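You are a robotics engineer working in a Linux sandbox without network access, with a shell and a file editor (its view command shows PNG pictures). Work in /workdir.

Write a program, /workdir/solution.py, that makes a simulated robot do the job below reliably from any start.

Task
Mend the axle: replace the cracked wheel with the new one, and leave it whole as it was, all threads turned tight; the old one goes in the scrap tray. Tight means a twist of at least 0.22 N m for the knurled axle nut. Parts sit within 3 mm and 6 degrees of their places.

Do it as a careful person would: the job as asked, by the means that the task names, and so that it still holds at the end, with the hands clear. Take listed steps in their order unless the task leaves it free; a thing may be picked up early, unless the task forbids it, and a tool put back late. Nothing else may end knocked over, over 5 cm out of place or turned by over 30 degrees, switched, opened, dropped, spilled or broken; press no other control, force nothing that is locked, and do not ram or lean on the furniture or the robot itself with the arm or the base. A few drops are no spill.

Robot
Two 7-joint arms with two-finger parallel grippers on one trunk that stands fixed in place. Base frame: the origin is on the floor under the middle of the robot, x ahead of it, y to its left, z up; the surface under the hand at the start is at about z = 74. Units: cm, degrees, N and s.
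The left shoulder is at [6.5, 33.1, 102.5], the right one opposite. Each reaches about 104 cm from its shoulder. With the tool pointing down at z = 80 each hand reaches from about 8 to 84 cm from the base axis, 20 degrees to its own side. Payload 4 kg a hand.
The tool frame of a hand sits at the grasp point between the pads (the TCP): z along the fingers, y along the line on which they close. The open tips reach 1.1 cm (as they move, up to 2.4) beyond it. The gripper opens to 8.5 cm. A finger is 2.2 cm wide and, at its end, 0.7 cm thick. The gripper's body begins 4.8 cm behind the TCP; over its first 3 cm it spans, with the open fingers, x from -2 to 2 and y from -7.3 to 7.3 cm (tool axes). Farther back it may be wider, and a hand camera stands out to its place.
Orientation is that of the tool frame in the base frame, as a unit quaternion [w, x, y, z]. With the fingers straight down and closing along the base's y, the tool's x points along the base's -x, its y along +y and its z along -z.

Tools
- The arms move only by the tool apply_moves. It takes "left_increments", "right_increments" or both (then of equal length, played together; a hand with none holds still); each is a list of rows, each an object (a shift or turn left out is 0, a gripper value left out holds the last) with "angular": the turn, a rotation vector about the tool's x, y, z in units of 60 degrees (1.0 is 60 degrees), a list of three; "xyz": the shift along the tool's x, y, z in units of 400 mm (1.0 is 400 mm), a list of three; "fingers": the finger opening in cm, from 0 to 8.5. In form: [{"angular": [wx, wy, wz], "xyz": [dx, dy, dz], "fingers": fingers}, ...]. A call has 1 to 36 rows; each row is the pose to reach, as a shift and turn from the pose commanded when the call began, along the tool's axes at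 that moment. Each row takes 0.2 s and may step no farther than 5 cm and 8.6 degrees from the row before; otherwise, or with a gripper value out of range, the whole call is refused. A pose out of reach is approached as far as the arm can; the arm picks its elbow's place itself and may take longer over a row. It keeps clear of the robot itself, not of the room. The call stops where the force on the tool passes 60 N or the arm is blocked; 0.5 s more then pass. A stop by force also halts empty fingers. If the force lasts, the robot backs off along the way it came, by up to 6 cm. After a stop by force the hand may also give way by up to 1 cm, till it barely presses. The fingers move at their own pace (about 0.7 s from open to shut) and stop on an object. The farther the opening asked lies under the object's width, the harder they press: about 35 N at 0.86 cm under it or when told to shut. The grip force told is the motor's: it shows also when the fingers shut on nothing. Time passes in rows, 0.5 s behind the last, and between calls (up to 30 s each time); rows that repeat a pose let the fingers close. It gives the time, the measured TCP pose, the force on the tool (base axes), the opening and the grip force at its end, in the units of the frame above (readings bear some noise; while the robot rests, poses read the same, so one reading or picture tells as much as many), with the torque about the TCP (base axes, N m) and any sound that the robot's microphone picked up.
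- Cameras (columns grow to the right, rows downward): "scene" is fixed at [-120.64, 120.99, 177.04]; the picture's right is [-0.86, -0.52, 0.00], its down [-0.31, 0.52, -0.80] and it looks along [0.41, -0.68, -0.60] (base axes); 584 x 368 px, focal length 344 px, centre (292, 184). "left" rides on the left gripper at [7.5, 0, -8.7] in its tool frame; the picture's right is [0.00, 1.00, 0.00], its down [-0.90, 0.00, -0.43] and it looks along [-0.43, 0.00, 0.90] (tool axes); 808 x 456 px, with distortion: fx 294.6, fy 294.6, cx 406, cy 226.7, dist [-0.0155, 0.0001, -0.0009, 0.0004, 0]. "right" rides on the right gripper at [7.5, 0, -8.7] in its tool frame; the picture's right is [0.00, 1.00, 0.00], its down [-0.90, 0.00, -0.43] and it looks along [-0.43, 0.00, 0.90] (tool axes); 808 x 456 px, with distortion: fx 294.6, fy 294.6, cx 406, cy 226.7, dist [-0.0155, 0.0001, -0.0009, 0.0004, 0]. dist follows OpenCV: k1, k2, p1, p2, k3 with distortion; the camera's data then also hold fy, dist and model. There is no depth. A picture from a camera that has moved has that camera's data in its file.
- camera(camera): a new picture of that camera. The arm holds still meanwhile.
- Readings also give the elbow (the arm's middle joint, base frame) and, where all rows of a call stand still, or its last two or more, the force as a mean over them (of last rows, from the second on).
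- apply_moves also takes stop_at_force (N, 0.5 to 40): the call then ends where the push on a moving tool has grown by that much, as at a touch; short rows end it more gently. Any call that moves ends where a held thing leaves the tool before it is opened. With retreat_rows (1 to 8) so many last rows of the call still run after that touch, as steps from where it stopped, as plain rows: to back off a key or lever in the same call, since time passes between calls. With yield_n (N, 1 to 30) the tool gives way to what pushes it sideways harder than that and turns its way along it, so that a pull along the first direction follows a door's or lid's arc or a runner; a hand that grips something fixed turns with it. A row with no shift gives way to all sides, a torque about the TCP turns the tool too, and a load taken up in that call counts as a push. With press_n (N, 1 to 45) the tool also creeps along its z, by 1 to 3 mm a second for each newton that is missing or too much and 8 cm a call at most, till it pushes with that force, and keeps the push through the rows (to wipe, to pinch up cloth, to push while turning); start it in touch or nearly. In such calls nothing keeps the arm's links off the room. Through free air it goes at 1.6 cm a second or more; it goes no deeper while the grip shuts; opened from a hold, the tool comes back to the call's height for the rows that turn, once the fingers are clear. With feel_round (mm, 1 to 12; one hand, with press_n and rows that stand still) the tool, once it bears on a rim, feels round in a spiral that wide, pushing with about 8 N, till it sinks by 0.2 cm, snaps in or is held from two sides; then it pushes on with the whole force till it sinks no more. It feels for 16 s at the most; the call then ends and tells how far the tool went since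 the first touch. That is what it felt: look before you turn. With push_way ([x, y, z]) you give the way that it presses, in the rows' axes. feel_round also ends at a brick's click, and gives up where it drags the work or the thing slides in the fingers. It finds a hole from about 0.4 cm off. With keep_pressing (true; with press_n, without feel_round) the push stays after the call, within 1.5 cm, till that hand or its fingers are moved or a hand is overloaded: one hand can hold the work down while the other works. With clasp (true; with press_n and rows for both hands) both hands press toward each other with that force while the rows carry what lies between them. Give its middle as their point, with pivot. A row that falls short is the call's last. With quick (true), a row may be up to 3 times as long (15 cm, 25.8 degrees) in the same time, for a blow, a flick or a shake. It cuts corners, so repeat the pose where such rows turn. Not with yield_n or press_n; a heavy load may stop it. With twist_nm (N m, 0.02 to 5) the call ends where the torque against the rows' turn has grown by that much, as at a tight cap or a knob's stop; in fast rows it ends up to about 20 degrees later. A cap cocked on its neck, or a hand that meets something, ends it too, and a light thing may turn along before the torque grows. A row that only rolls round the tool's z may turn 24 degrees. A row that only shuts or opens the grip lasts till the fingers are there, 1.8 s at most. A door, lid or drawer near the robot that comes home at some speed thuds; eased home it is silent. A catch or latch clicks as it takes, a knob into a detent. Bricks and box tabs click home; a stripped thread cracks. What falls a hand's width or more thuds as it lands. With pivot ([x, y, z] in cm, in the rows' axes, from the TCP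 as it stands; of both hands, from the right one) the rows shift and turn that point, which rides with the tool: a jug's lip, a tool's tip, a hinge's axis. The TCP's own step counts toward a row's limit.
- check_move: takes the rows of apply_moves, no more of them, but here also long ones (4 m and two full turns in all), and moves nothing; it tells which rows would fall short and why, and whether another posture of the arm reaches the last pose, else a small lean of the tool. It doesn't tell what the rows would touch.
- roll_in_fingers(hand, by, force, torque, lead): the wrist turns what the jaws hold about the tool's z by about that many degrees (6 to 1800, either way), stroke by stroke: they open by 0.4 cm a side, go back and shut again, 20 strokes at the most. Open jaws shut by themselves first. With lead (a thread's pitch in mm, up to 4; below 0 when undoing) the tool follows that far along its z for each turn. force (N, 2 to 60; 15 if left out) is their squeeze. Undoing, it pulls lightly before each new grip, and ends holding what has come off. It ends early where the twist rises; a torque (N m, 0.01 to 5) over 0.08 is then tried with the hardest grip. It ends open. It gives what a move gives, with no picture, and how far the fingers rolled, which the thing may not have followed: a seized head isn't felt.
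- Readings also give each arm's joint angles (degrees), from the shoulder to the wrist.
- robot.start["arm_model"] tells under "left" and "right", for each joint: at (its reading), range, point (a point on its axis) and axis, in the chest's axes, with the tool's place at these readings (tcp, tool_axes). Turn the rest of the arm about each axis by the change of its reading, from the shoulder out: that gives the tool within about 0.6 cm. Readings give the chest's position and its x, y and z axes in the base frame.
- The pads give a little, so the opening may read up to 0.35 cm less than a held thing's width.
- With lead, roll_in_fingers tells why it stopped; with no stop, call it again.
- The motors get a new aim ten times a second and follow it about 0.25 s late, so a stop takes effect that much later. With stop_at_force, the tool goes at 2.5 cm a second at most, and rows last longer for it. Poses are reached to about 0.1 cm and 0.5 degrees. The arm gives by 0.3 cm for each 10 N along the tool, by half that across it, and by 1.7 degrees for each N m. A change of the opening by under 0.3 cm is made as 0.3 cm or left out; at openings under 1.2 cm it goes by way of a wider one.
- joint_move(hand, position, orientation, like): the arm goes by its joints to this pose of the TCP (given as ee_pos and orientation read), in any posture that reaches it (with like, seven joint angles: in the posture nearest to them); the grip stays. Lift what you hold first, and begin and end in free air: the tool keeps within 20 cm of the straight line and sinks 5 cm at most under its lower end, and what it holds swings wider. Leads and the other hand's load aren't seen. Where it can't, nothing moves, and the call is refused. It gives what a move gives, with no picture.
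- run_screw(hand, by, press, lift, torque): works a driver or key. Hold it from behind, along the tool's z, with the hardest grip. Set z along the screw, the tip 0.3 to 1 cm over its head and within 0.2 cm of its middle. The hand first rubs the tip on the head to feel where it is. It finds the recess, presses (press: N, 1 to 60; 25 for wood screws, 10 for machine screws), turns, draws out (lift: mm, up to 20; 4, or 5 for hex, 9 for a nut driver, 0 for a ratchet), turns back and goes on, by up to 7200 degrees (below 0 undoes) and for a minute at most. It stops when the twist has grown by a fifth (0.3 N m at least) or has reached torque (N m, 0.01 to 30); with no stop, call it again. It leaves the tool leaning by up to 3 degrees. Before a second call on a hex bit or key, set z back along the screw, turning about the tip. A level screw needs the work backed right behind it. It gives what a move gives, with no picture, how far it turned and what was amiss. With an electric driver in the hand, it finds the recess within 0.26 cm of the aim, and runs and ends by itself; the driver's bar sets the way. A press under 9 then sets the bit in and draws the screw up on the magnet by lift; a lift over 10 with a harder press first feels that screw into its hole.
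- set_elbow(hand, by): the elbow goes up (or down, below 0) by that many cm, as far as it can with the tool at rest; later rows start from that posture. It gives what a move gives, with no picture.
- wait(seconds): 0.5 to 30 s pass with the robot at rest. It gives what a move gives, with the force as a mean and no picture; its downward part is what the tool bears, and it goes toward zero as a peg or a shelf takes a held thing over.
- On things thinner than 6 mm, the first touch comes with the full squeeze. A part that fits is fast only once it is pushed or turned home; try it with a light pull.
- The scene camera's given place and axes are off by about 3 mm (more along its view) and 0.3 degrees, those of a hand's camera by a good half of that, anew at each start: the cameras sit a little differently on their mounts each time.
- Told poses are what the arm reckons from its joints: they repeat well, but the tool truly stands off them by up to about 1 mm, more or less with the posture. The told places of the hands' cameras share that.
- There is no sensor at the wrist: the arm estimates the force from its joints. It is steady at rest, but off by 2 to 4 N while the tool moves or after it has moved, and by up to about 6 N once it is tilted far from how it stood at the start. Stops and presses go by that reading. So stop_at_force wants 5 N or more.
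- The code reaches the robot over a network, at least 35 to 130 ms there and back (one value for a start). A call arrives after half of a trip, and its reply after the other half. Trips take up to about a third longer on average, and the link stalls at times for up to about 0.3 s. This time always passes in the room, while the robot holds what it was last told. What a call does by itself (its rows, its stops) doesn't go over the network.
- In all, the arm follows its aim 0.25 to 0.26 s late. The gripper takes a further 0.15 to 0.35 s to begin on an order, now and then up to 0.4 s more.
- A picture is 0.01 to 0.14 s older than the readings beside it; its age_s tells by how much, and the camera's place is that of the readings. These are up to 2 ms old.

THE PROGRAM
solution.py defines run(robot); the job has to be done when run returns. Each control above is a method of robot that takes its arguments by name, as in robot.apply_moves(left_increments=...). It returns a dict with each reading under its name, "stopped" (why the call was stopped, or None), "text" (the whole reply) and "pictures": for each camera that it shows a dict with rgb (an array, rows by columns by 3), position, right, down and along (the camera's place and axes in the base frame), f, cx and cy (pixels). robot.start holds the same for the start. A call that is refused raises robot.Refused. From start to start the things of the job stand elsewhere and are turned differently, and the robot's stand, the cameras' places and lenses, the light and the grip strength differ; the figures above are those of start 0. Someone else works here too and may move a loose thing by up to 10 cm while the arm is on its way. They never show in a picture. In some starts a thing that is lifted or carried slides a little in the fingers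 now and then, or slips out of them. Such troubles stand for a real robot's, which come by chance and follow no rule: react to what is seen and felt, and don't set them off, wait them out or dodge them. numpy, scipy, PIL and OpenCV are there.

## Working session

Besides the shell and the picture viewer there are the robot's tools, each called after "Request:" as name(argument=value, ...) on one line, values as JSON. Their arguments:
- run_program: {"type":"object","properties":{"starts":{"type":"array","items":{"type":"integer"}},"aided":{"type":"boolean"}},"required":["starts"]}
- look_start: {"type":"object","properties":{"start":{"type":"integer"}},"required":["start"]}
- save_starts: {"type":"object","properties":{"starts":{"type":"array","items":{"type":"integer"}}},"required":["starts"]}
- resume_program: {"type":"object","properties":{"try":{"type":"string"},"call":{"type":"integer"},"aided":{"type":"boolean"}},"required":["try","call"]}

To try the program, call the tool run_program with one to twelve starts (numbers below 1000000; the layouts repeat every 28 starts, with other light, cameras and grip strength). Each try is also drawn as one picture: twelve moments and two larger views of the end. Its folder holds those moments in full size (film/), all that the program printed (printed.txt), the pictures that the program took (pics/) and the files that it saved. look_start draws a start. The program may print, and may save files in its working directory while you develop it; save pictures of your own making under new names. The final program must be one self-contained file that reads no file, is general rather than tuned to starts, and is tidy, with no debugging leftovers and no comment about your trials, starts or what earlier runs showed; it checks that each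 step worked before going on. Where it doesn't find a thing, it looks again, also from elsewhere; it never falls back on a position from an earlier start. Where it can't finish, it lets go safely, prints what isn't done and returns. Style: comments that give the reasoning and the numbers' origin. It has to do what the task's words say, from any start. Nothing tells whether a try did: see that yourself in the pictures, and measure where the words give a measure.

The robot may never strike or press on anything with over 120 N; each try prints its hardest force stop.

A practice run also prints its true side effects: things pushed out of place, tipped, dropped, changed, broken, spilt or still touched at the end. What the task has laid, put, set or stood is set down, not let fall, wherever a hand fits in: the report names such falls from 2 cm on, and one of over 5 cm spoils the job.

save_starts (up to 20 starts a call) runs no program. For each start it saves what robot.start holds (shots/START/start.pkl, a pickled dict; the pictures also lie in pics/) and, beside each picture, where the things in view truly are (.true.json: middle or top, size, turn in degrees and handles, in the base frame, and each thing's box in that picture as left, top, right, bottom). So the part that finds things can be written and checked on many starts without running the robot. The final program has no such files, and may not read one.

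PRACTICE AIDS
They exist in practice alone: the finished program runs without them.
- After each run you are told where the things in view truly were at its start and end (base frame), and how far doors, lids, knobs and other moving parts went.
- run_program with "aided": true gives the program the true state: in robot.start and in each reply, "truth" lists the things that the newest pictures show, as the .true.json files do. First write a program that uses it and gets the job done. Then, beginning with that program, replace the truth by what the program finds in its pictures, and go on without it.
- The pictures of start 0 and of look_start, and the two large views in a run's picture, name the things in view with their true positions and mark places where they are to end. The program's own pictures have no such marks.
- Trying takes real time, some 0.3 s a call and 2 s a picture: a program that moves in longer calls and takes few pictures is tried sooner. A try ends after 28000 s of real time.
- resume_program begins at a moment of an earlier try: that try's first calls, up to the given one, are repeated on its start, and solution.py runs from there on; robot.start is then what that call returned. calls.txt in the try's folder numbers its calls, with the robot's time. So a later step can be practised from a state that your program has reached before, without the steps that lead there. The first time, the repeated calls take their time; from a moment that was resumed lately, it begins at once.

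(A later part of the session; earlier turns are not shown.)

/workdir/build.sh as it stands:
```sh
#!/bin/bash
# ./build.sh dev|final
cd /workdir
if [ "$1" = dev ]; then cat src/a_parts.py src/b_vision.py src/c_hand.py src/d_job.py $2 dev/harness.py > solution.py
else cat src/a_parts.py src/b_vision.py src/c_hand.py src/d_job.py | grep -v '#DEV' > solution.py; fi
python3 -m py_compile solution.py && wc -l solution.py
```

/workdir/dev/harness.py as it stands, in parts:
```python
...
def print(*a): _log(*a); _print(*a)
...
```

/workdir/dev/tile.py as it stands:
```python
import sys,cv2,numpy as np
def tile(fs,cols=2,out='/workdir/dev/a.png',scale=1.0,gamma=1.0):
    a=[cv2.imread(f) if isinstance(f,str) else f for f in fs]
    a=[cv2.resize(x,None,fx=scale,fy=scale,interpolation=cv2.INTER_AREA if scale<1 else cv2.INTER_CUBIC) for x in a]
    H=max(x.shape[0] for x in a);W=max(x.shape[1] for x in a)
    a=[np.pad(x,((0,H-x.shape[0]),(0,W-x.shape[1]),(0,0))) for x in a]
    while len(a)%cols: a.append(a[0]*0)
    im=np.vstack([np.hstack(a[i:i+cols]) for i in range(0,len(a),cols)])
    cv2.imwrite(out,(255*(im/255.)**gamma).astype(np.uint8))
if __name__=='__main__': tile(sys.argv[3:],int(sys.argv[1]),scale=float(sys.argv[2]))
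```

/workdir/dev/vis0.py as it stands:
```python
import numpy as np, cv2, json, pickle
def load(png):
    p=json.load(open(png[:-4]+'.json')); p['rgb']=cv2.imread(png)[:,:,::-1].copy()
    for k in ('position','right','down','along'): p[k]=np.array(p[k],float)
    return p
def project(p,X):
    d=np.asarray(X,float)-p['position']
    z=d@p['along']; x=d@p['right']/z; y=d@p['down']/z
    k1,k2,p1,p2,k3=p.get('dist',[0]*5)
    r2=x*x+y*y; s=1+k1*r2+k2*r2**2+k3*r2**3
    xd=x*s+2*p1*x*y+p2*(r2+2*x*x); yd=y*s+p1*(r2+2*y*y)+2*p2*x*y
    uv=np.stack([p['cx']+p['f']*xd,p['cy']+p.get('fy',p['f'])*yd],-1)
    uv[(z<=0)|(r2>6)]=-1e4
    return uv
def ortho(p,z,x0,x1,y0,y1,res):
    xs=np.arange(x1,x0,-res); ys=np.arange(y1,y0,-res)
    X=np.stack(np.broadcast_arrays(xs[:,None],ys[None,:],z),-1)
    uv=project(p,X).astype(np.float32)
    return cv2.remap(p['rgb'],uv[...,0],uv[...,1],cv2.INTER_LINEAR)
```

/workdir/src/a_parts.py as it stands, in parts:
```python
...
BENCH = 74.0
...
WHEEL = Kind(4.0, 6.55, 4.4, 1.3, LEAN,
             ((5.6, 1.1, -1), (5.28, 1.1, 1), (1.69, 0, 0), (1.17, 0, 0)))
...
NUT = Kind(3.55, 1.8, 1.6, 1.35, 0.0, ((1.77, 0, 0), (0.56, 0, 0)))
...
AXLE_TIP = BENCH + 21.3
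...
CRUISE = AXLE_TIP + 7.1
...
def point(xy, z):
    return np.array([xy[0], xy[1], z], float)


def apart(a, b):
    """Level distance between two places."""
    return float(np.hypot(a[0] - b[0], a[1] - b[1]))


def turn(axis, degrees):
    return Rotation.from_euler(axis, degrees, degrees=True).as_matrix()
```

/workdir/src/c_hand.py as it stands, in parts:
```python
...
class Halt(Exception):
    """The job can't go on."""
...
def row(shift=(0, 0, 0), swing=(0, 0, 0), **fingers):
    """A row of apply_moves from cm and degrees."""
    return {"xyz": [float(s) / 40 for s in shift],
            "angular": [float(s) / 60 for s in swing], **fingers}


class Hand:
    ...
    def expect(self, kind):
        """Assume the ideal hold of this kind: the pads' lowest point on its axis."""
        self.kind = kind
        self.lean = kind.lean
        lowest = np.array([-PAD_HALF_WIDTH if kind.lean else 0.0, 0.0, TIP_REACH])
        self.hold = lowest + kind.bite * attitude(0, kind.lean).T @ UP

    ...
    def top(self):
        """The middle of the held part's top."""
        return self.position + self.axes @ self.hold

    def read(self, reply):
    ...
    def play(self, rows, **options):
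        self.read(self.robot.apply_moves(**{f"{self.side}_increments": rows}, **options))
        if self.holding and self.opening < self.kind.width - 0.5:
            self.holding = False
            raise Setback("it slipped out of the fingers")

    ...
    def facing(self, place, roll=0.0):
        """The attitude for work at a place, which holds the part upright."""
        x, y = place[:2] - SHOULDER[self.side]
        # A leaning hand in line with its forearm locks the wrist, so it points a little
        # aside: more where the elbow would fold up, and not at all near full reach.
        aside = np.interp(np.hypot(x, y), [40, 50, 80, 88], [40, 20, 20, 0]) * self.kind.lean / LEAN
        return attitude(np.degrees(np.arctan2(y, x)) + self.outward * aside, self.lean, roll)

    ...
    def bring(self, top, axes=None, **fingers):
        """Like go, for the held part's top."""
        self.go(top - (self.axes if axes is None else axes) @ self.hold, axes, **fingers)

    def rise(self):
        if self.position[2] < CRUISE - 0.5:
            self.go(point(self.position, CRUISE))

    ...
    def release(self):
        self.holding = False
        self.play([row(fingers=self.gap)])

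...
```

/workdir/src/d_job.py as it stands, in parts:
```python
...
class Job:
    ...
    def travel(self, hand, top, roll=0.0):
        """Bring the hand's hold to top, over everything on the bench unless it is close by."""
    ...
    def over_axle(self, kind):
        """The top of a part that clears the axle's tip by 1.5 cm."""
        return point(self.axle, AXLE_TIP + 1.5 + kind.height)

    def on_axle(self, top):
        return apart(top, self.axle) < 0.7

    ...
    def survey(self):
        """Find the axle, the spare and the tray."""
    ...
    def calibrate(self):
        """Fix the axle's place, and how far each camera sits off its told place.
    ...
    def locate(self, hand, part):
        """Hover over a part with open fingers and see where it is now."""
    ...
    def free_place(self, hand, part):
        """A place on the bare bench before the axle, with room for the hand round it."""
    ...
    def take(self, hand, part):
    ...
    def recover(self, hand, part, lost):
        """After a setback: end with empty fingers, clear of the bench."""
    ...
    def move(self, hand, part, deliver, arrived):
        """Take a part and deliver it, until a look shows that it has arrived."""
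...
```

```bash
cd /workdir; cat dev/harness.py; cat dev/brief.sh; ls runs; dev/brief.sh runs/015_start9 | tail -60
```

```text
# ---- development harness
import time as _time, pickle as _pickle, traceback as _tb
class _Guard(BaseException): pass
class _Proxy:
    def __init__(s,r):
        s.r=r; s.start=r.start; s.Refused=r.Refused; s.n=0; s.t0=_time.time(); s.last=r.start
    def __getattr__(s,name):
        f=getattr(s.r,name)
        def call(**kw):
            s.n+=1
            if s.n>900: raise _Guard('call guard')
            rep=f(**kw); s.last=rep
            if name=='camera': _log('  #%d pic %s'%(s.n,kw['camera']),_tr(rep))
            elif name in('apply_moves','wait'):
                h='left' if 'left_increments' in kw else 'right' if 'right_increments' in kw else s.h
                s.h=h
                rows=kw.get(h+'_increments',[])
                opts={k:v for k,v in kw.items() if 'increments' not in k}
                _log('  #%d t%.0f %s n%d %s'%(s.n,rep['clock'],h[0],len(rows),opts or ''),rep[h+'_ee_pos'],'F',rep[h+'_ft_force'],'T',rep[h+'_torque'],'w',rep[h+'_gripper_width'],'g',rep[h+'_grip_force'],'J',[int(j) for j in rep[h+'_joint angles']],'STOP '+rep['stopped'] if rep['stopped'] else '',*_extra(rep),'@@',_tr(rep))
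            return rep
        return call
_LOG=[]
def _log(*a): _LOG.append(' '.join(str(x) for x in a))
_print=print
def print(*a): _log(*a); _print(*a)
def _extra(rep):
    return [l for l in rep['text'].split('\n') if l and not l.startswith(('left','right','chest','clock','truth','stopped in'))]
def _tr(rep):
    return ' | '.join('%s %s t%s'%(o['name'].split()[-1] if 'cracked' not in o['name'] else 'CR',o.get('centre',o.get('top')),o.get('tilt')) for o in rep.get('truth',[]) if any(k in o['name'] for k in('nut','washer','spacer','wheel','tray')))
_run=run
def run(robot):
    p=_Proxy(robot)
    try: _run(p)
    except BaseException:
        print(_tb.format_exc())
    _print('calls',p.n,'real %.0f'%(_time.time()-p.t0))
    open('log.txt','w').write('\n'.join(_LOG)+'\n')
#!/bin/bash
# brief log: everything but plain moves
for d in "$@"; do echo "=== $d"; grep -v '^  #' $d/log.txt | cut -c1-${W:-170}; grep '^  #' $d/log.txt | grep -v ' pic ' | sed 's/@@.*//' | grep -E 'STOP|\] +[a-z]' | grep -v 'as much as was asked' | cut -c1-330; done
003_start0
004_start0
005_start0
006_start0
007_start0
008_start0
009_start0
010_start0
011_start0
012_start0
012_start11
012_start15
012_start16
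012_start18
012_start2
012_start21
012_start24
012_start25
012_start4
012_start6
012_start9
013_start0
014_start0
015_start18
015_start24
015_start4
015_start9
  #98 t274 r n9  [49.36, 13.73, 79.3] F [-1.5, -0.2, -1.9] T [-0.08, -0.26, 0.11] w 3.0 g 35.9 J [-114, -48, -160, 103, -35, -4, 6]  
  #99 t276 r n9 {'stop_at_force': 6.0} [49.41, 13.78, 76.88] F [-0.9, -2.3, 3.0] T [0.06, -0.11, 0.25] w 3.0 g 35.7 J [-116, -51, -163, 103, -34, -8, 5]  
  #100 t277 r n1  [49.4, 13.77, 76.67] F [-0.7, -1.6, -0.6] T [-0.12, -0.16, 0.09] w 4.64 g 0.0 J [-117, -51, -163, 103, -34, -8, 5]  
  #101 t278 r n3  [49.45, 13.75, 81.88] F [0.7, -1.8, 0.0] T [0.0, 0.26, 0.26] w 4.64 g 0.2 J [-112, -46, -156, 102, -34, 0, 6]  
  #103 t281 r n8  [49.52, 13.8, 102.4] F [0.4, -2.3, -0.6] T [-0.16, 0.06, 0.23] w 4.64 g 0.1 J [-96, -32, -129, 89, -24, 32, -2]  
  #104 t284 r n10  [59.31, -12.91, 102.36] F [-1.1, -0.5, 0.1] T [-0.21, -0.13, 0.25] w 5.64 g 0.0 J [-111, -27, -119, 101, -25, 28, 0]  
  #107 t293 r n30 {'stop_at_force': 8.0} [59.27, -12.99, 87.86] F [0.4, -1.8, -0.8] T [-0.02, -0.03, 0.25] w 5.64 g 0.0 J [-132, -34, -149, 114, -36, 0, 9]  
  #108 t294 r n2  [59.37, -12.89, 87.9] F [-0.8, -1.4, -0.5] T [-0.13, -0.12, 0.05] w 5.64 g 0.1 J [-132, -34, -149, 113, -36, 0, 9]  
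  #109 t295 r n2  [59.36, -12.89, 87.73] F [-1.3, -1.6, -0.7] T [-0.05, -0.1, 0.23] w 5.64 g 0.1 J [-132, -34, -150, 113, -36, 0, 9]  
  #110 t297 r n1  [59.36, -12.9, 87.76] F [-1.5, -2.0, -0.8] T [-0.06, -0.1, 0.23] w 4.01 g 35.4 J [-132, -34, -150, 113, -36, 0, 9]  
  #111 t303 r n30 {'stop_at_force': 15.0} [59.43, -12.88, 102.45] F [-1.4, -0.6, -4.6] T [-0.18, -0.17, 0.16] w 4.01 g 35.3 J [-110, -27, -119, 101, -26, 28, 0]  
  #112 t306 r n9  [59.35, -38.12, 102.43] F [-0.5, 0.0, -3.7] T [-0.15, -0.02, 0.18] w 4.01 g 35.4 J [-128, -25, -111, 106, -26, 27, 1]  
  #113 t308 r n7  [59.49, -38.13, 85.54] F [-0.1, -1.1, -2.3] T [0.02, 0.18, 0.29] w 4.01 g 35.2 J [-163, -33, -159, 120, -39, -8, 12]  
  #114 t309 r n4  [66.85, -38.16, 83.89] F [-0.8, -0.3, -4.0] T [-0.12, 0.01, 0.21] w 4.01 g 35.4 J [-163, -41, -156, 107, -38, -1, 11]  
  #116 t311 r n2  [66.91, -38.44, 83.88] F [0.0, -0.3, -2.6] T [-0.01, 0.1, 0.03] w 4.01 g 35.7 J [-162, -42, -154, 107, -39, -1, 10]  
  #117 t314 r n14 {'stop_at_force': 6.0} [66.96, -38.45, 79.99] F [0.4, 0.7, -0.6] T [-0.28, 0.07, 0.1] w 4.01 g 35.4 J [-167, -45, -162, 108, -37, -8, 9]  
  #118 t315 r n1  [66.96, -38.42, 79.79] F [-0.5, 1.1, -1.0] T [-0.36, -0.02, 0.12] w 5.6 g 0.1 J [-167, -46, -162, 108, -37, -8, 9]  
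  #119 t316 r n3  [66.98, -38.44, 85.03] F [-2.4, -1.3, -1.9] T [-0.07, -0.26, 0.25] w 5.6 g 0.0 J [-161, -40, -153, 106, -37, 1, 9]  
  #121 t319 r n7  [67.0, -38.5, 102.46] F [-1.1, -0.4, -1.2] T [-0.01, 0.03, 0.31] w 5.6 g 0.2 J [-143, -31, -124, 93, -27, 31, 0]  
  #122 t323 r n15  [27.96, -49.9, 115.15] F [1.5, -0.3, 0.1] T [0.06, 0.18, -0.03] w 5.6 g 0.0 J [-133, 13, -112, 90, 12, 94, -17]  
  #123 t327 l n19  [63.13, 9.45, 102.3] F [0.5, 3.4, 1.2] T [-0.62, 0.29, -0.32] w 5.64 g 0.0 J [20, 24, -14, 93, 42, 36, -58]  
  #124 t329 l n7  [63.16, 9.54, 84.61] F [2.9, 1.0, 0.3] T [-0.3, 0.46, -0.05] w 5.64 g 0.2 J [45, 40, 22, 107, 78, 3, -107]  
  #126 t332 l n10 {'stop_at_force': 8.0} [63.01, 9.32, 79.69] F [2.3, 2.1, 0.9] T [-0.42, 0.41, -0.11] w 5.64 g 0.1 J [59, 53, 44, 108, 63, -13, -103]  
  #127 t333 l n2  [62.91, 9.47, 79.58] F [2.0, 3.1, 0.7] T [-0.52, 0.28, -0.23] w 5.64 g 0.1 J [60, 53, 45, 108, 62, -14, -102]  
  #128 t334 l n2  [63.04, 9.43, 79.68] F [1.1, 1.7, -0.3] T [-0.32, 0.06, -0.11] w 5.64 g 0.1 J [59, 53, 44, 108, 62, -14, -103]  
  #129 t336 l n1  [63.03, 9.41, 79.68] F [1.4, 1.4, -0.3] T [-0.3, 0.09, -0.09] w 4.01 g 35.6 J [59, 53, 44, 108, 63, -14, -103]  
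  #130 t339 l n9  [62.9, 9.53, 102.37] F [1.8, 0.6, -4.2] T [-0.16, 0.02, -0.22] w 4.01 g 35.6 J [20, 23, -14, 94, 43, 35, -60]  
  #131 t341 l n9  [59.34, -12.74, 102.42] F [-0.8, 2.7, -3.0] T [-0.49, -0.16, -0.3] w 4.01 g 35.7 J [35, 35, -21, 75, 45, 43, -54]  
  #133 t342 l n2  [59.35, -12.77, 101.66] F [0.8, 2.3, -1.8] T [-0.34, 0.21, -0.19] w 4.01 g 35.3 J [35, 35, -21, 76, 45, 43, -55]  
  #134 t343 l n2  [59.48, -12.78, 101.67] F [2.2, 1.5, -2.9] T [-0.34, 0.2, -0.23] w 4.01 g 35.5 J [35, 36, -21, 76, 45, 43, -55]  
  #135 t344 l n2  [59.39, -12.76, 101.7] F [1.5, 2.0, -2.1] T [-0.38, 0.16, -0.27] w 4.01 g 36.0 J [35, 35, -21, 76, 45, 43, -55]  
  #136 t352 l n35 {'stop_at_force': 6.0} [59.38, -12.84, 87.9] F [1.4, 1.8, 0.3] T [-0.31, 0.18, -0.08] w 4.01 g 35.4 J [42, 44, -8, 86, 59, 25, -75]  
  #137 t353 l n1  [59.36, -12.82, 87.82] F [1.6, 3.2, -2.0] T [-0.57, 0.0, -0.3] w 5.64 g 0.0 J [42, 44, -8, 86, 59, 25, -75]  
  #138 t355 l n6  [59.42, -12.66, 102.46] F [0.3, 1.1, -2.5] T [-0.31, -0.08, -0.18] w 5.64 g 0.0 J [34, 35, -22, 75, 46, 44, -55]  
  #140 t361 l n24  [27.94, 49.96, 114.84] F [1.9, -0.7, 0.0] T [0.16, 0.31, 0.07] w 5.64 g 0.1 J [-19, -5, 16, 92, 1, 92, -4]  
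  #141 t366 r n23  [49.22, 13.85, 102.29] F [-0.5, -2.5, 1.0] T [-0.04, 0.05, 0.23] w 4.6 g 0.1 J [-110, -27, -154, 89, 3, 29, -25]  
  #142 t368 r n8  [49.45, 13.67, 81.81] F [-0.1, -0.6, -0.4] T [0.04, 0.03, 0.11] w 4.6 g 0.1 J [-112, -46, -156, 102, -2, 0, -25]  
  #144 t372 r n10 {'stop_at_force': 8.0} [49.41, 13.75, 76.87] F [0.2, -1.5, -1.0] T [-0.01, 0.1, 0.25] w 4.6 g 0.0 J [-113, -52, -157, 102, -3, -6, -26]  
  #145 t372 r n2  [49.31, 13.8, 76.87] F [0.7, -1.6, -2.2] T [0.13, 0.01, 0.28] w 4.6 g 0.1 J [-112, -52, -157, 103, -3, -6, -27]  
  #146 t373 r n2  [49.4, 13.66, 76.76] F [0.1, -2.0, -0.8] T [0.04, -0.02, 0.33] w 4.6 g 0.1 J [-113, -52, -157, 103, -3, -7, -26]  
  #147 t375 r n1  [49.39, 13.7, 76.84] F [-0.7, -0.9, -1.0] T [-0.16, -0.01, 0.21] w 3.0 g 35.5 J [-112, -52, -156, 103, -3, -7, -27]  
  #148 t377 r n9  [49.45, 13.76, 102.44] F [-0.3, -0.8, -2.6] T [-0.09, -0.08, 0.17] w 3.0 g 35.9 J [-110, -27, -154, 90, 5, 29, -26]  
  #149 t379 r n10  [57.86, -8.82, 102.29] F [-0.1, 0.4, -2.2] T [-0.24, -0.05, 0.08] w 0.0 g 28.8 J [-122, -20, -143, 102, 2, 25, -24] STOP stopped in row 8 (right hand): the held thing left the tool; the commanded pose is now the measured one heard: thud 
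  #150 t381 r n1  [57.88, -8.79, 102.34] F [-0.3, -1.5, -0.7] T [-0.13, 0.03, 0.23] w 4.56 g 0.1 J [-122, -20, -143, 101, 2, 25, -24]  
  #151 t383 r n8  [57.94, -8.55, 86.09] F [-1.4, 0.3, 0.9] T [-0.1, -0.15, 0.3] w 5.04 g 0.1 J [-126, -37, -148, 114, -6, -2, -22] STOP stopped in row 8 (right hand): the force on the tool passed its limit at 62 N (the readings are from after the stop); the commanded pose is now the measured one stops so far: 1, the hardest at 6
  #152 t384 r n1  [58.05, -8.6, 86.19] F [-0.9, -2.3, 3.7] T [0.07, 0.21, 0.22] w 4.88 g 0.7 J [-126, -37, -149, 114, -6, -2, -22]  stops so far: 1, the hardest at 62 N 
  #153 t386 r n7  [58.03, -8.68, 102.34] F [-1.3, -1.0, -2.5] T [-0.15, -0.15, 0.23] w 4.6 g 0.1 J [-116, -22, -136, 102, -2, 24, -20]  stops so far: 1, the hardest at 62 N 
  #154 t388 r n8  [57.93, -8.2, 88.02] F [-3.8, 0.7, 2.4] T [-0.22, -0.05, 0.11] w 4.64 g 0.1 J [-123, -36, -145, 113, -9, -1, -21] STOP stopped in row 8 (right hand): the force on the tool passed its limit at 69 N (the readings are from after the stop); the commanded pose is now the measured one stops so far: 2, the hardest at 
  #155 t389 r n1  [57.95, -8.16, 88.0] F [-1.6, 0.2, -0.1] T [0.07, 0.08, 0.28] w 4.56 g 0.0 J [-123, -36, -146, 114, -9, -1, -21]  stops so far: 2, the hardest at 69 N 
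  #156 t391 r n6  [58.03, -8.36, 102.4] F [-0.4, 0.5, -1.4] T [-0.24, -0.09, 0.03] w 4.56 g 0.1 J [-112, -23, -132, 103, -5, 22, -19]  stops so far: 2, the hardest at 69 N 
  #157 t393 r n8  [58.02, -8.03, 88.06] F [-2.2, 0.6, 4.5] T [-0.03, 0.12, 0.04] w 4.92 g 0.0 J [-122, -36, -145, 113, -15, 0, -15] STOP stopped in row 8 (right hand): the force on the tool passed its limit at 82 N (the readings are from after the stop); the commanded pose is now the measured one stops so far: 3, the hardest at 
  #158 t395 r n1  [58.02, -8.11, 88.13] F [-2.1, 0.5, 2.2] T [-0.25, 0.05, 0.08] w 4.64 g 0.0 J [-123, -36, -146, 113, -15, -1, -15]  stops so far: 3, the hardest at 82 N 
  #159 t396 r n6  [58.05, -8.23, 102.43] F [0.0, -1.1, -1.2] T [-0.13, -0.01, 0.21] w 4.64 g 0.1 J [-109, -24, -128, 102, -10, 23, -15]  stops so far: 3, the hardest at 82 N 
  #160 t398 r n8  [58.35, -8.45, 87.82] F [-1.4, 1.2, -1.0] T [-0.34, -0.11, -0.05] w 5.17 g 0.4 J [-123, -37, -145, 113, -20, -1, -10] STOP stopped in row 8 (right hand): the force on the tool passed its limit at 74 N (the readings are from after the stop); the commanded pose is now the measured one stops so far: 4, the hardest
  #161 t400 r n1  [58.26, -8.45, 87.92] F [-1.2, 1.6, 0.6] T [-0.18, 0.03, 0.17] w 4.67 g 0.0 J [-124, -36, -147, 114, -20, -2, -10]  stops so far: 4, the hardest at 82 N 
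  #162 t401 r n6  [58.32, -8.48, 102.38] F [-1.2, -1.4, -1.0] T [-0.25, -0.08, 0.1] w 4.64 g 0.0 J [-108, -26, -125, 102, -14, 22, -11]  stops so far: 4, the hardest at 82 N 
  #163 t404 r n8  [58.15, -8.56, 85.49] F [-3.3, -1.4, -2.9] T [0.12, -0.42, 0.22] w 5.68 g 1.8 J [-126, -38, -149, 114, -25, -3, -4] STOP stopped in row 8 (right hand): the force on the tool passed its limit at 67 N (the readings are from after the stop); the commanded pose is now the measured one stops so far: 5, the hardest a
  #164 t405 r n1  [58.49, -8.79, 87.71] F [-1.3, 5.0, 0.9] T [-0.12, 0.01, 0.11] w 4.45 g 0.1 J [-125, -36, -148, 114, -25, -4, -4]  stops so far: 5, the hardest at 82 N 
  #165 t407 r n6  [58.66, -9.06, 102.38] F [0.0, -1.2, -1.3] T [-0.06, 0.14, 0.17] w 4.71 g 0.0 J [-107, -27, -122, 103, -19, 22, -7]  stops so far: 5, the hardest at 82 N 
  #166 t411 r n18  [27.84, -49.9, 114.96] F [0.5, -0.3, -1.1] T [-0.01, 0.23, -0.07] w 4.71 g 0.1 J [-70, -5, -27, 91, -2, 92, 2]  stops so far: 5, the hardest at 82 N 
```

```bash
cd /workdir; for s in 4 18 24 9; do echo == $s; grep -n "left the tool" runs/015_start$s/log.txt | cut -c1-330; cat runs/015_start$s/printed.txt | tail -12; done; ls runs/015_start9; nproc
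```

```text
== 4
112:  #95 t265 l n9  [34.54, -3.63, 87.04] F [0.8, 0.6, -1.9] T [-0.06, -0.09, 0.09] w 0.0 g 30.8 J [75, 25, 9, 131, 106, 21, -144] STOP stopped in row 6 (left hand): the held thing left the tool; the commanded pose is now the measured one heard: thud @@ wheel [60.0, 7.0, 77.8] t0 | wheel [47.9, 26.7, 76.2] t0 | wheel [48.0, -9.
upper spacer: it slipped out of the fingers
nut: twist 0.39 N m
The axle is mended.
calls 249 real 281
== 18
97:  #81 t238 r n16 {'stop_at_force': 15.0} [64.46, -7.98, 98.84] F [-0.6, -2.7, -0.9] T [0.4, 0.06, 0.29] w 0.0 g 26.9 J [41, 27, 15, 94, 20, 25, -42] STOP stopped in row 9 (right hand): the held thing left the tool; the commanded pose is now the measured one @@ wheel [65.0, -8.0, 77.8] t0 | wheel [55.8, 9.8, 76.2] t0 | wheel [
top wheel: it slipped out of the fingers
nut: twist 0.26 N m
The axle is mended.
calls 258 real 285
== 24
95:  #79 t245 l n8  [62.51, 8.16, 82.14] F [-0.2, 0.1, 0.7] T [0.07, 0.05, -0.1] w 2.76 g 1.6 J [52, 45, 30, 108, 26, -3, -58] STOP stopped in row 8 (left hand): the held thing left the tool; the commanded pose is now the measured one @@ wheel [70.0, 27.0, 77.8] t0 | wheel [60.3, 45.3, 76.2] t0 | wheel [63.1, 8.9, 76.2] t0 | nut
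111:  #93 t275 l n9  [46.54, 1.22, 81.64] F [0.1, -0.1, 1.6] T [0.05, 0.05, -0.13] w 0.0 g 36.1 J [85, 47, 53, 127, 45, -22, -84] STOP stopped in row 8 (left hand): the held thing left the tool; the commanded pose is now the measured one heard: thud @@ wheel [70.0, 27.0, 77.8] t0 | wheel [60.3, 45.3, 76.2] t0 | wheel [63.1, 8.9,
    ~~~~~~~~^^^^^^
  File "solution.py", line 495, in rest
    hand.rise()
    ~~~~~~~~~^^
  File "solution.py", line 408, in rise
    self.go(point(self.position, CRUISE))
    ~~~~~~~^^^^^^^^^^^^^^^^^^^^^^^^^^^^^^
  File "solution.py", line 400, in go
    raise Setback(f"the {self.side} arm fell short: {self.stopped or 'out of reach'}")
<run_path>.Setback: the right arm fell short: out of reach

calls 125 real 161
== 9
177:  #149 t379 r n10  [57.86, -8.82, 102.29] F [-0.1, 0.4, -2.2] T [-0.24, -0.05, 0.08] w 0.0 g 28.8 J [-122, -20, -143, 102, 2, 25, -24] STOP stopped in row 8 (right hand): the held thing left the tool; the commanded pose is now the measured one heard: thud @@ wheel [60.0, -13.0, 77.8] t0 | wheel [60.0, -13.0, 84.4] t0 | space
upper spacer: it slipped out of the fingers
upper spacer: the right arm fell short: stopped in row 8 (right hand): the force on the tool passed its limit at 62 N (the readings are from after the stop); the commanded pose is now the measured one
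upper spacer: the right arm fell short: stopped in row 8 (right hand): the force on the tool passed its limit at 69 N (the readings are from after the stop); the commanded pose is now the measured one
upper spacer: the right arm fell short: stopped in row 8 (right hand): the force on the tool passed its limit at 82 N (the readings are from after the stop); the commanded pose is now the measured one
upper spacer: the right arm fell short: stopped in row 8 (right hand): the force on the tool passed its limit at 74 N (the readings are from after the stop); the commanded pose is now the measured one
upper spacer: the right arm fell short: stopped in row 8 (right hand): the force on the tool passed its limit at 67 N (the readings are from after the stop); the commanded pose is now the measured one
Not done: the upper spacer couldn't be put in its place
calls 166 real 190
calls.txt
film
film.png
log.txt
pics
printed.txt
solution.py
2
```

```bash
cd /workdir; sed -n 108,120p runs/015_start4/log.txt | sed 's/ F \[.*\] w / w /; s/J \[[^]]*\]//' | cut -c1-520; echo; sed -n 108,118p runs/015_start24/log.txt | sed 's/ F \[.*\] w / w /; s/J \[[^]]*\]//' | cut -c1-520; cat dev/ov.py; ls runs/015_start9/pics | head -30; python3 -c "
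import json,glob
print(open(sorted(glob.glob('shots/9/pics/*right.true.json'))[0]).read()[:2500])"
```

```text
  #91 t254 l n1  [59.36, 7.15, 89.47] w 2.96 g 40.5   @@ wheel [60.0, 7.0, 77.8] t0 | wheel [47.9, 26.7, 76.2] t0 | wheel [48.0, -9.0, 76.2] t0 | nut [39.9, 8.1, 74.8] t0 | CR [60.0, 7.0, 84.4] t0 | tray [65.3, -27.3, 74.4] tNone | tray [65.3, -27.3, 75.4] t0
  #92 t259 l n21 {'stop_at_force': 15.0} [59.43, 7.21, 99.57] w 2.96 g 40.8   @@ wheel [60.0, 7.0, 77.8] t0 | wheel [47.9, 26.7, 76.2] t0 | wheel [48.0, -9.0, 76.2] t0 | nut [39.9, 8.1, 74.8] t0 | CR [60.0, 7.0, 84.4] t0 | tray [65.3, -27.3, 74.4] tNone | tray [65.3, -27.3, 75.4] t0
  #93 t260 l n2  [59.41, 7.19, 102.43] w 2.96 g 41.0   @@ wheel [60.0, 7.0, 77.8] t0 | wheel [47.9, 26.7, 76.2] t0 | wheel [48.0, -9.0, 76.2] t0 | nut [39.9, 8.1, 74.8] t0 | CR [60.0, 7.0, 84.4] t0 | tray [65.3, -27.3, 74.4] tNone | tray [65.3, -27.3, 75.4] t0
  #94 t262 l n10  [34.51, -3.76, 102.41] w 2.96 g 41.3   @@ wheel [60.0, 7.0, 77.8] t0 | wheel [47.9, 26.7, 76.2] t0 | wheel [48.0, -9.0, 76.2] t0 | nut [39.9, 8.1, 74.8] t0 | CR [60.0, 7.0, 84.4] t0 | tray [65.3, -27.3, 74.4] tNone
  #95 t265 l n9  [34.54, -3.63, 87.04] w 0.0 g 30.8  STOP stopped in row 6 (left hand): the held thing left the tool; the commanded pose is now the measured one heard: thud @@ wheel [60.0, 7.0, 77.8] t0 | wheel [47.9, 26.7, 76.2] t0 | wheel [48.0, -9.0, 76.2] t0 | nut [39.9, 8.1, 74.8] t0 | CR [60.0, 7.0, 84.4] t0 | tray [65.3, -27.3, 74.4] tNone | tray [65.3, -27.3, 75.4] t0
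upper spacer: it slipped out of the fingers
  #96 t266 l n1  [34.53, -3.63, 87.03] w 4.62 g 0.0   @@ wheel [60.0, 7.0, 77.8] t0 | wheel [47.9, 26.7, 76.2] t0 | wheel [48.0, -9.0, 76.2] t0 | nut [39.9, 8.1, 74.8] t0 | CR [60.0, 7.0, 84.4] t0 | tray [65.3, -27.3, 74.4] tNone | tray [65.3, -27.3, 75.4] t0
  #97 t268 l n6  [34.54, -3.7, 102.44] w 4.62 g 0.0   @@ wheel [60.0, 7.0, 77.8] t0 | wheel [47.9, 26.7, 76.2] t0 | wheel [48.0, -9.0, 76.2] t0 | nut [39.9, 8.1, 74.8] t0 | CR [60.0, 7.0, 84.4] t0 | tray [65.3, -27.3, 74.4] tNone
  #98 t271 l n8  [34.52, -3.57, 81.79] w 4.62 g 0.1   @@ wheel [60.0, 7.0, 77.8] t0 | wheel [47.9, 26.7, 76.2] t0 | wheel [48.0, -9.0, 76.2] t0 | nut [39.9, 8.1, 74.8] t0 | CR [60.0, 7.0, 84.4] t0 | tray [65.3, -27.3, 74.4] tNone | tray [65.3, -27.3, 75.4] t0
  #99 pic left wheel [60.0, 7.0, 77.8] t0 | spacer [60.0, 7.0, 81.1] t0 | wheel [47.9, 26.7, 76.2] t0 | spacer [35.1, -3.4, 75.1] t0 | wheel [48.0, -9.0, 76.2] t0 | washer [36.1, 18.1, 74.2] t0 | nut [39.9, 8.1, 74.8] t0 | CR [60.0, 7.0, 84.4] t0 | tray [65.3, -27.3, 74.4] tNone | tray [65.3, -27.3, 75.4] t0
spot upper spacer [([35.09, -3.38, 76.19], 0.91, 0.0)]
  #100 t274 l n8  [34.57, -3.57, 102.44] w 4.62 g 0.1   @@ wheel [60.0, 7.0, 77.8] t0 | spacer [60.0, 7.0, 81.1] t0 | wheel [47.9, 26.7, 76.2] t0 | spacer [35.1, -3.4, 75.1] t0 | wheel [48.0, -9.0, 76.2] t0 | washer [36.1, 18.1, 74.2] t0 | nut [39.9, 8.1, 74.8] t0 | CR [60.0, 7.0, 84.4] t0 | tray [65.3, -27.3, 74.4] tNone
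  #101 t276 l n10  [59.43, 7.19, 102.37] w 5.64 g 0.0   @@ wheel [60.0, 7.0, 77.8] t0 | spacer [60.0, 7.0, 81.1] t0 | wheel [47.9, 26.7, 76.2] t0 | spacer [35.1, -3.4, 75.1] t0 | wheel [48.0, -9.0, 76.2] t0 | washer [36.1, 18.1, 74.2] t0 | nut [39.9, 8.1, 74.8] t0 | CR [60.0, 7.0, 84.4] t0 | tray [65.3, -27.3, 74.4] tNone | tray [65.3, -27.3, 75.4] t0

  #90 t268 l n21 {'stop_at_force': 15.0} [69.45, 26.88, 99.66] w 2.97 g 44.9   @@ wheel [70.0, 27.0, 77.8] t0 | wheel [60.3, 45.3, 76.2] t0 | wheel [63.1, 8.9, 76.2] t0 | nut [48.1, 27.0, 74.8] t0 | CR [70.0, 27.0, 84.4] t0 | tray [91.1, -0.8, 74.4] tNone | tray [91.1, -0.8, 75.4] t0
  #91 t270 l n2  [69.51, 26.85, 102.37] w 2.97 g 44.4   @@ wheel [70.0, 27.0, 77.8] t0 | wheel [60.3, 45.3, 76.2] t0 | wheel [63.1, 8.9, 76.2] t0 | nut [48.1, 27.0, 74.8] t0 | CR [70.0, 27.0, 84.4] t0 | tray [91.1, -0.8, 74.4] tNone | tray [91.1, -0.8, 75.4] t0
  #92 t272 l n12  [46.47, 1.18, 102.41] w 2.97 g 44.6   @@ wheel [70.0, 27.0, 77.8] t0 | wheel [60.3, 45.3, 76.2] t0 | wheel [63.1, 8.9, 76.2] t0 | nut [48.1, 27.0, 74.8] t0 | CR [70.0, 27.0, 84.4] t0 | tray [91.1, -0.8, 74.4] tNone
  #93 t275 l n9  [46.54, 1.22, 81.64] w 0.0 g 36.1  STOP stopped in row 8 (left hand): the held thing left the tool; the commanded pose is now the measured one heard: thud @@ wheel [70.0, 27.0, 77.8] t0 | wheel [60.3, 45.3, 76.2] t0 | wheel [63.1, 8.9, 76.2] t0 | nut [48.1, 27.0, 74.8] t0 | CR [70.0, 27.0, 84.4] t0 | tray [91.1, -0.8, 74.4] tNone
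upper spacer: it slipped out of the fingers
  #94 t276 l n1  [46.56, 1.22, 81.66] w 4.58 g 0.0   @@ wheel [70.0, 27.0, 77.8] t0 | wheel [60.3, 45.3, 76.2] t0 | wheel [63.1, 8.9, 76.2] t0 | nut [48.1, 27.0, 74.8] t0 | CR [70.0, 27.0, 84.4] t0 | tray [91.1, -0.8, 74.4] tNone
  #95 t279 l n8  [46.45, 1.22, 102.52] w 4.58 g 0.1   @@ wheel [70.0, 27.0, 77.8] t0 | wheel [60.3, 45.3, 76.2] t0 | wheel [63.1, 8.9, 76.2] t0 | nut [48.1, 27.0, 74.8] t0 | CR [70.0, 27.0, 84.4] t0 | tray [91.1, -0.8, 74.4] tNone
  #96 t281 l n8  [46.63, 1.24, 81.76] w 4.58 g 0.1   @@ wheel [70.0, 27.0, 77.8] t0 | wheel [60.3, 45.3, 76.2] t0 | wheel [63.1, 8.9, 76.2] t0 | nut [48.1, 27.0, 74.8] t0 | CR [70.0, 27.0, 84.4] t0 | tray [91.1, -0.8, 74.4] tNone
  #97 pic left wheel [70.0, 27.0, 77.8] t0 | wheel [60.3, 45.3, 76.2] t0 | spacer [35.4, -2.4, 75.1] t180 | wheel [63.1, 8.9, 76.2] t0 | washer [44.0, 13.9, 74.2] t0 | nut [48.1, 27.0, 74.8] t0 | CR [70.0, 27.0, 84.4] t0 | tray [91.1, -0.8, 74.4] tNone
spot upper spacer []
  #98 t284 l n8  [46.65, 1.31, 102.38] w 4.58 g 0.0   @@ wheel [70.0, 27.0, 77.8] t0 | wheel [60.3, 45.3, 76.2] t0 | spacer [35.4, -2.4, 75.1] t180 | wheel [63.1, 8.9, 76.2] t0 | washer [44.0, 13.9, 74.2] t0 | nut [48.1, 27.0, 74.8] t0 | CR [70.0, 27.0, 84.4] t0 | tray [91.1, -0.8, 74.4] tNone
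import sys,time,pickle; sys.path.insert(0,'/workdir/dev')
_log=lambda *a:None
exec("".join(open("/workdir/src/"+f).read() for f in ("a_parts.py","b_vision.py","c_hand.py","d_job.py")))
from vis0 import load
from tile import tile
def axes_of(p):
    s,c=0.4308,0.9024
    x=-c*p['down']-s*p['along']; z=-s*p['down']+c*p['along']
    return np.stack([x,p['right'],z],1)
def view(f,opening=8.5):
    p=load(f); return View(p,axes_of(p),opening)
def tcp(v): return v.origin-v.tool_axes@CAMERA_MOUNT
def draw(v,kind,S,size=240,zoom=None,centre=None):
    c=v.project((S[0].top if S else centre)[None])[0]
    d=np.linalg.norm((S[0].top if S else centre)-v.origin)
    half=max(20,int(kind.radius*1.5/d*295))
    z=size/half
    M=np.array([[z,0,size-z*c[0]],[0,z,size-z*c[1]]])
    im=cv2.warpAffine(np.ascontiguousarray(v.picture['rgb'][:,:,::-1]),M,(2*size,2*size),flags=cv2.INTER_CUBIC)
    im=(255*(im/255.)**0.7).astype(np.uint8)
    for k,s in enumerate(S[:1]):
        for r,dd,_ in kind.rings:
            P=circle(s.top,s.axis,r,dd); sh=v.shows(P)
            for q,o in zip(v.project(P),sh):
                q=M@[q[0],q[1],1]
                cv2.circle(im,(int(round(q[0])),int(round(q[1]))),1,(0,0,255) if o else (255,0,0),-1)
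    if S: cv2.putText(im,'%.2f %s t%.1f'%(S[0].quality,np.round(S[0].top,2),S[0].tilt),(2,14),0,0.5,(0,255,0),1)
    return im
000_left.json
000_left.png
000_right.json
000_right.png
000_scene.json
000_scene.png
007_left.json
007_left.png
008_right.json
008_right.png
012_left.json
012_left.png
016_right.json
016_right.png
019_right.json
019_right.png
021_right.json
021_right.png
024_right.json
024_right.png
030_right.json
030_right.png
080_right.json
080_right.png
085_right.json
085_right.png
098_right.json
098_right.png
102_right.json
102_right.png
{"time_s": 0.0, "things": [{"name": "wheel", "centre": [60.0, -13.0, 77.8], "size": [13.1, 13.1, 4.4], "yaw": -90.0, "tilt": 0, "foot_top_z": [75.6, 80.0], "box": [435, 227, 509, 278]}, {"name": "wheel", "centre": [63.6, 9.3, 76.2], "size": [13.1, 13.1, 4.4], "yaw": 158.0, "tilt": 0, "foot_top_z": [74.0, 78.4], "box": [549, 241, 624, 303]}, {"name": "wheel", "centre": [60.0, -13.0, 91.0], "size": [13.1, 13.1, 4.4], "yaw": -90.0, "tilt": 0, "foot_top_z": [88.8, 93.2], "box": [443, 270, 524, 351]}, {"name": "brass axle washer", "centre": [60.0, -13.0, 93.4], "size": [3.2, 3.2, 0.5], "yaw": -90.0, "tilt": 0, "foot_top_z": [93.2, 93.7], "box": [482, 315, 506, 328]}, {"name": "knurled axle nut", "centre": [60.0, -13.0, 94.5], "size": [3.6, 3.6, 1.6], "yaw": -90.0, "tilt": 0, "foot_top_z": [93.7, 95.3], "box": [483, 319, 514, 346]}, {"name": "cracked wheel", "centre": [60.0, -13.0, 84.4], "size": [13.1, 13.1, 4.4], "yaw": -90.0, "tilt": 0, "foot_top_z": [82.2, 86.6], "box": [438, 245, 518, 303]}, {"name": "scrap tray", "top": [67.2, -38.8, 74.4], "size": [17.4, 17.4], "yaw": -120.0}]}
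```

View /workdir/runs/015_start9/film.png

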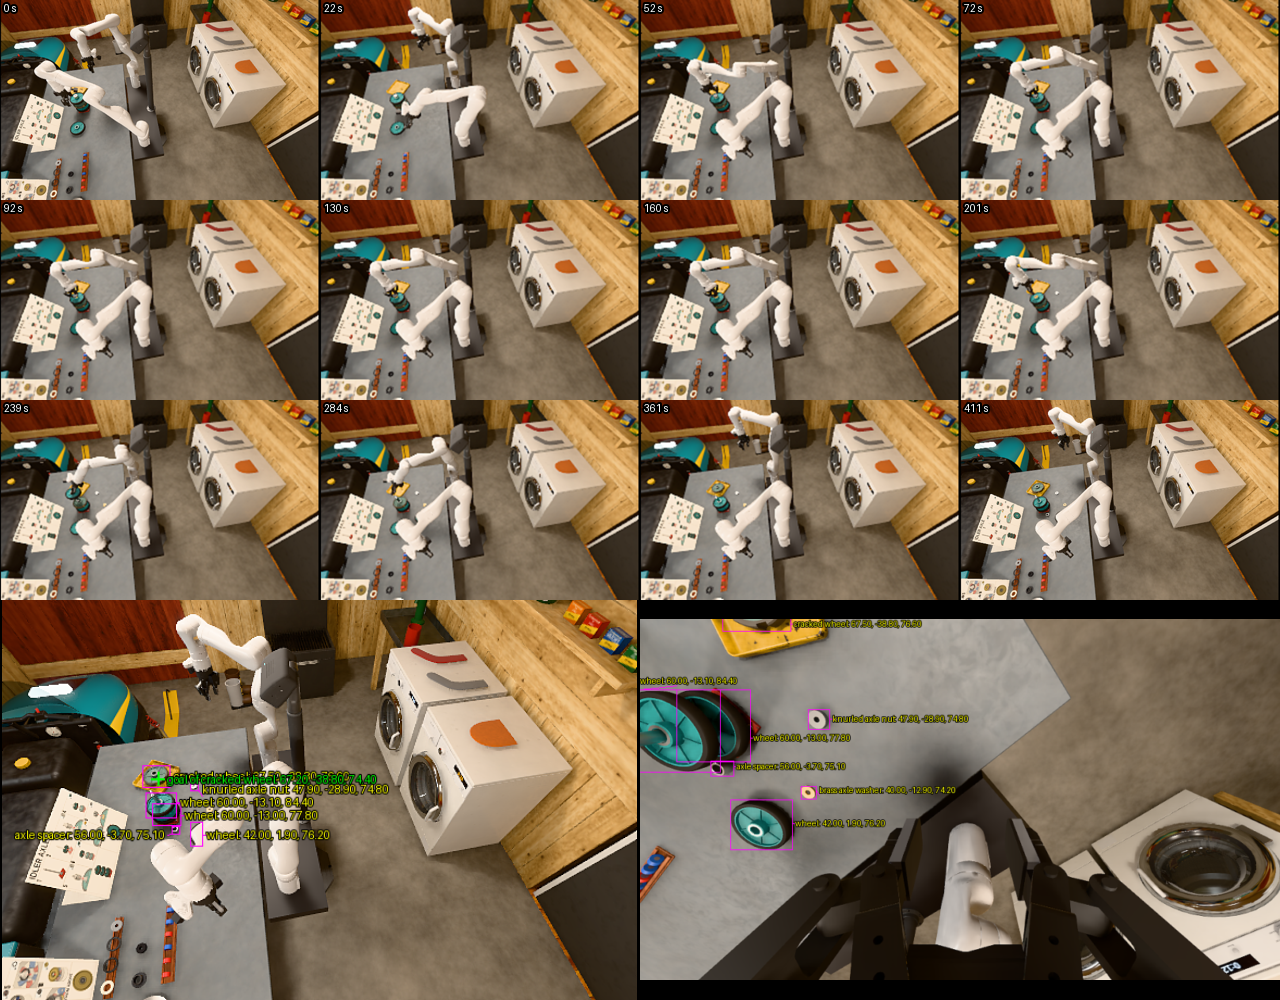

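```bash
cd /workdir; cat > dev/x_drops.py <<'EOF'

# ---- experiment: how do dropped parts come to rest?
import json as _json
def _find(rep, part, job, prev):
    key={'nut':'nut','washer':'washer','upper spacer':'spacer','top wheel':'wheel'}[part.name]
    c=[o for o in rep.get('truth',[]) if o['name'].split()[-1]==key and 'cracked' not in o['name'] and 'centre' in o]
    if key=='spacer': c=[o for o in c if not (apart(o['centre'],job.axle)<0.7 and abs(o['centre'][2]-81.1)<0.5)]
    if key=='wheel': c=[o for o in c if not (apart(o['centre'],job.axle)<0.7 and o['centre'][2]<79) and apart(o['centre'],job.spare.top)>3]
    return c[0] if c else None
def run(robot):
    job=Job(robot); job.survey(); job.calibrate()
    rng=np.random.default_rng(int(abs(job.spare.top[0]*1000+job.spare.top[1]*77))%100000)
    hand=job.near; out=[]
    def shot(part):
        rep=robot.camera(camera=hand.side); return rep,_find(rep,part,job,None)
    for part,N in zip(job.stack[:2:-1],(4,4,3,5)):
        try:
            for k in range(N):
                job.locate(hand,part)
                was_on=job.on_axle(part.top)
                job.take(hand,part)
                place=job.free_place(hand,part)
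                hand.rise()
                over=job.over_axle(part.kind)
                job.travel(hand,over)
                u=rng.random(); tilt=rng.uniform(0,20)*rng.choice([-1,1])
                if u<0.15:
                    mode='tip'; tilt*=0.3
                    hand.bring(over+np.append(rng.normal(0,0.3,2),0),hand.axes@turn('y',tilt))
                    hand.release()
                else:
                    if u<0.7:
                        mode='path'; a=over.copy(); b=point(place,over[2])
                        if rng.random()<0.5: a,b=b,a
                    else:
                        mode='vert'; a=point(place,over[2]); b=point(place,BENCH+part.kind.height+4)
                    ax=hand.facing(a)@turn('y',tilt)
                    hand.bring(a,ax)
                    sh=hand.axes.T@(b-hand.top); n=10; t=np.arange(1,n+1)/n; j=rng.integers(0,7)
                    hand.holding=False
                    hand.play([row(sh*s,**({'fingers':hand.gap+1} if i>=j else {})) for i,s in enumerate(t*t*(3-2*t))])
                at=hand.top.copy()
                hand.play([row()]*8)
                hand.rise(); hand.expect(WHEEL)
                o=None; pics=[]
                for off in ((-14,0),(-8,14),(-8,-14),(-28,0)):
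                    job.travel(hand,point(job.axle+off,CRUISE))
                    rep,o=shot(part); pics.append(robot.n)
                    if o: break
                rec=dict(part=part.name,mode=mode,tilt=round(tilt,1),at=at.round(1).tolist(),axle=job.axle.round(2).tolist(),o=o,pics=pics,side=hand.side,
                         others=[(p.name,p.top.round(1).tolist()) for p in job.others(part)],tray=job.tray.round(1).tolist())
                out.append(rec)
                if not o:
                    print('DROP',part.name,mode,'unseen'); break
                c=np.array(o['centre']); d=apart(c,job.axle)
                print('DROP',part.name,mode,'tilt0 %.0f'%tilt,'d %.1f'%d,'z %.2f'%c[2],'tilt',o['tilt'],o['foot_top_z'])
                flat=min(o['tilt'],180-o['tilt'])<2
                simple=flat and ((d<0.5) or (d>11.5 and c[2]<BENCH+part.kind.height/2+0.1 and all(apart(c,p.top)>p.kind.radius+part.kind.radius+3.5 for p in job.others(part))))
                if simple:
                    part.top=point(job.axle,o['foot_top_z'][1]) if d<0.5 else point(c,BENCH+part.kind.height)
                    if part.kind is NUT and o['tilt']>90: break
                    continue
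                z=max(c[2]+9,AXLE_TIP+5 if d<14 else 0)
                for off in ((0,0),(-4,5),(2,-6)):
                    job.travel(hand,point(c[:2]+off,z)); shot(part); pics.append(robot.n)
                part.top=point(c,c[2]+part.kind.height/2)
                if d<8 : raise Halt('on the stack')
                break
            if job.on_axle(part.top): job.move(hand,part,job.park,job.parked)
        except Setback as e:
            print('setback',part.name,e)
            try: job.recover(hand,part,True)
            except Setback: pass
            if job.on_axle(part.top): break
        except Halt as e:
            print('halt',e); break
        finally:
            _json.dump(out,open('drops.json','w'))
    _json.dump(out,open('drops.json','w'))
EOF
./build.sh dev dev/x_drops.py
```

```text
1007 solution.py
```

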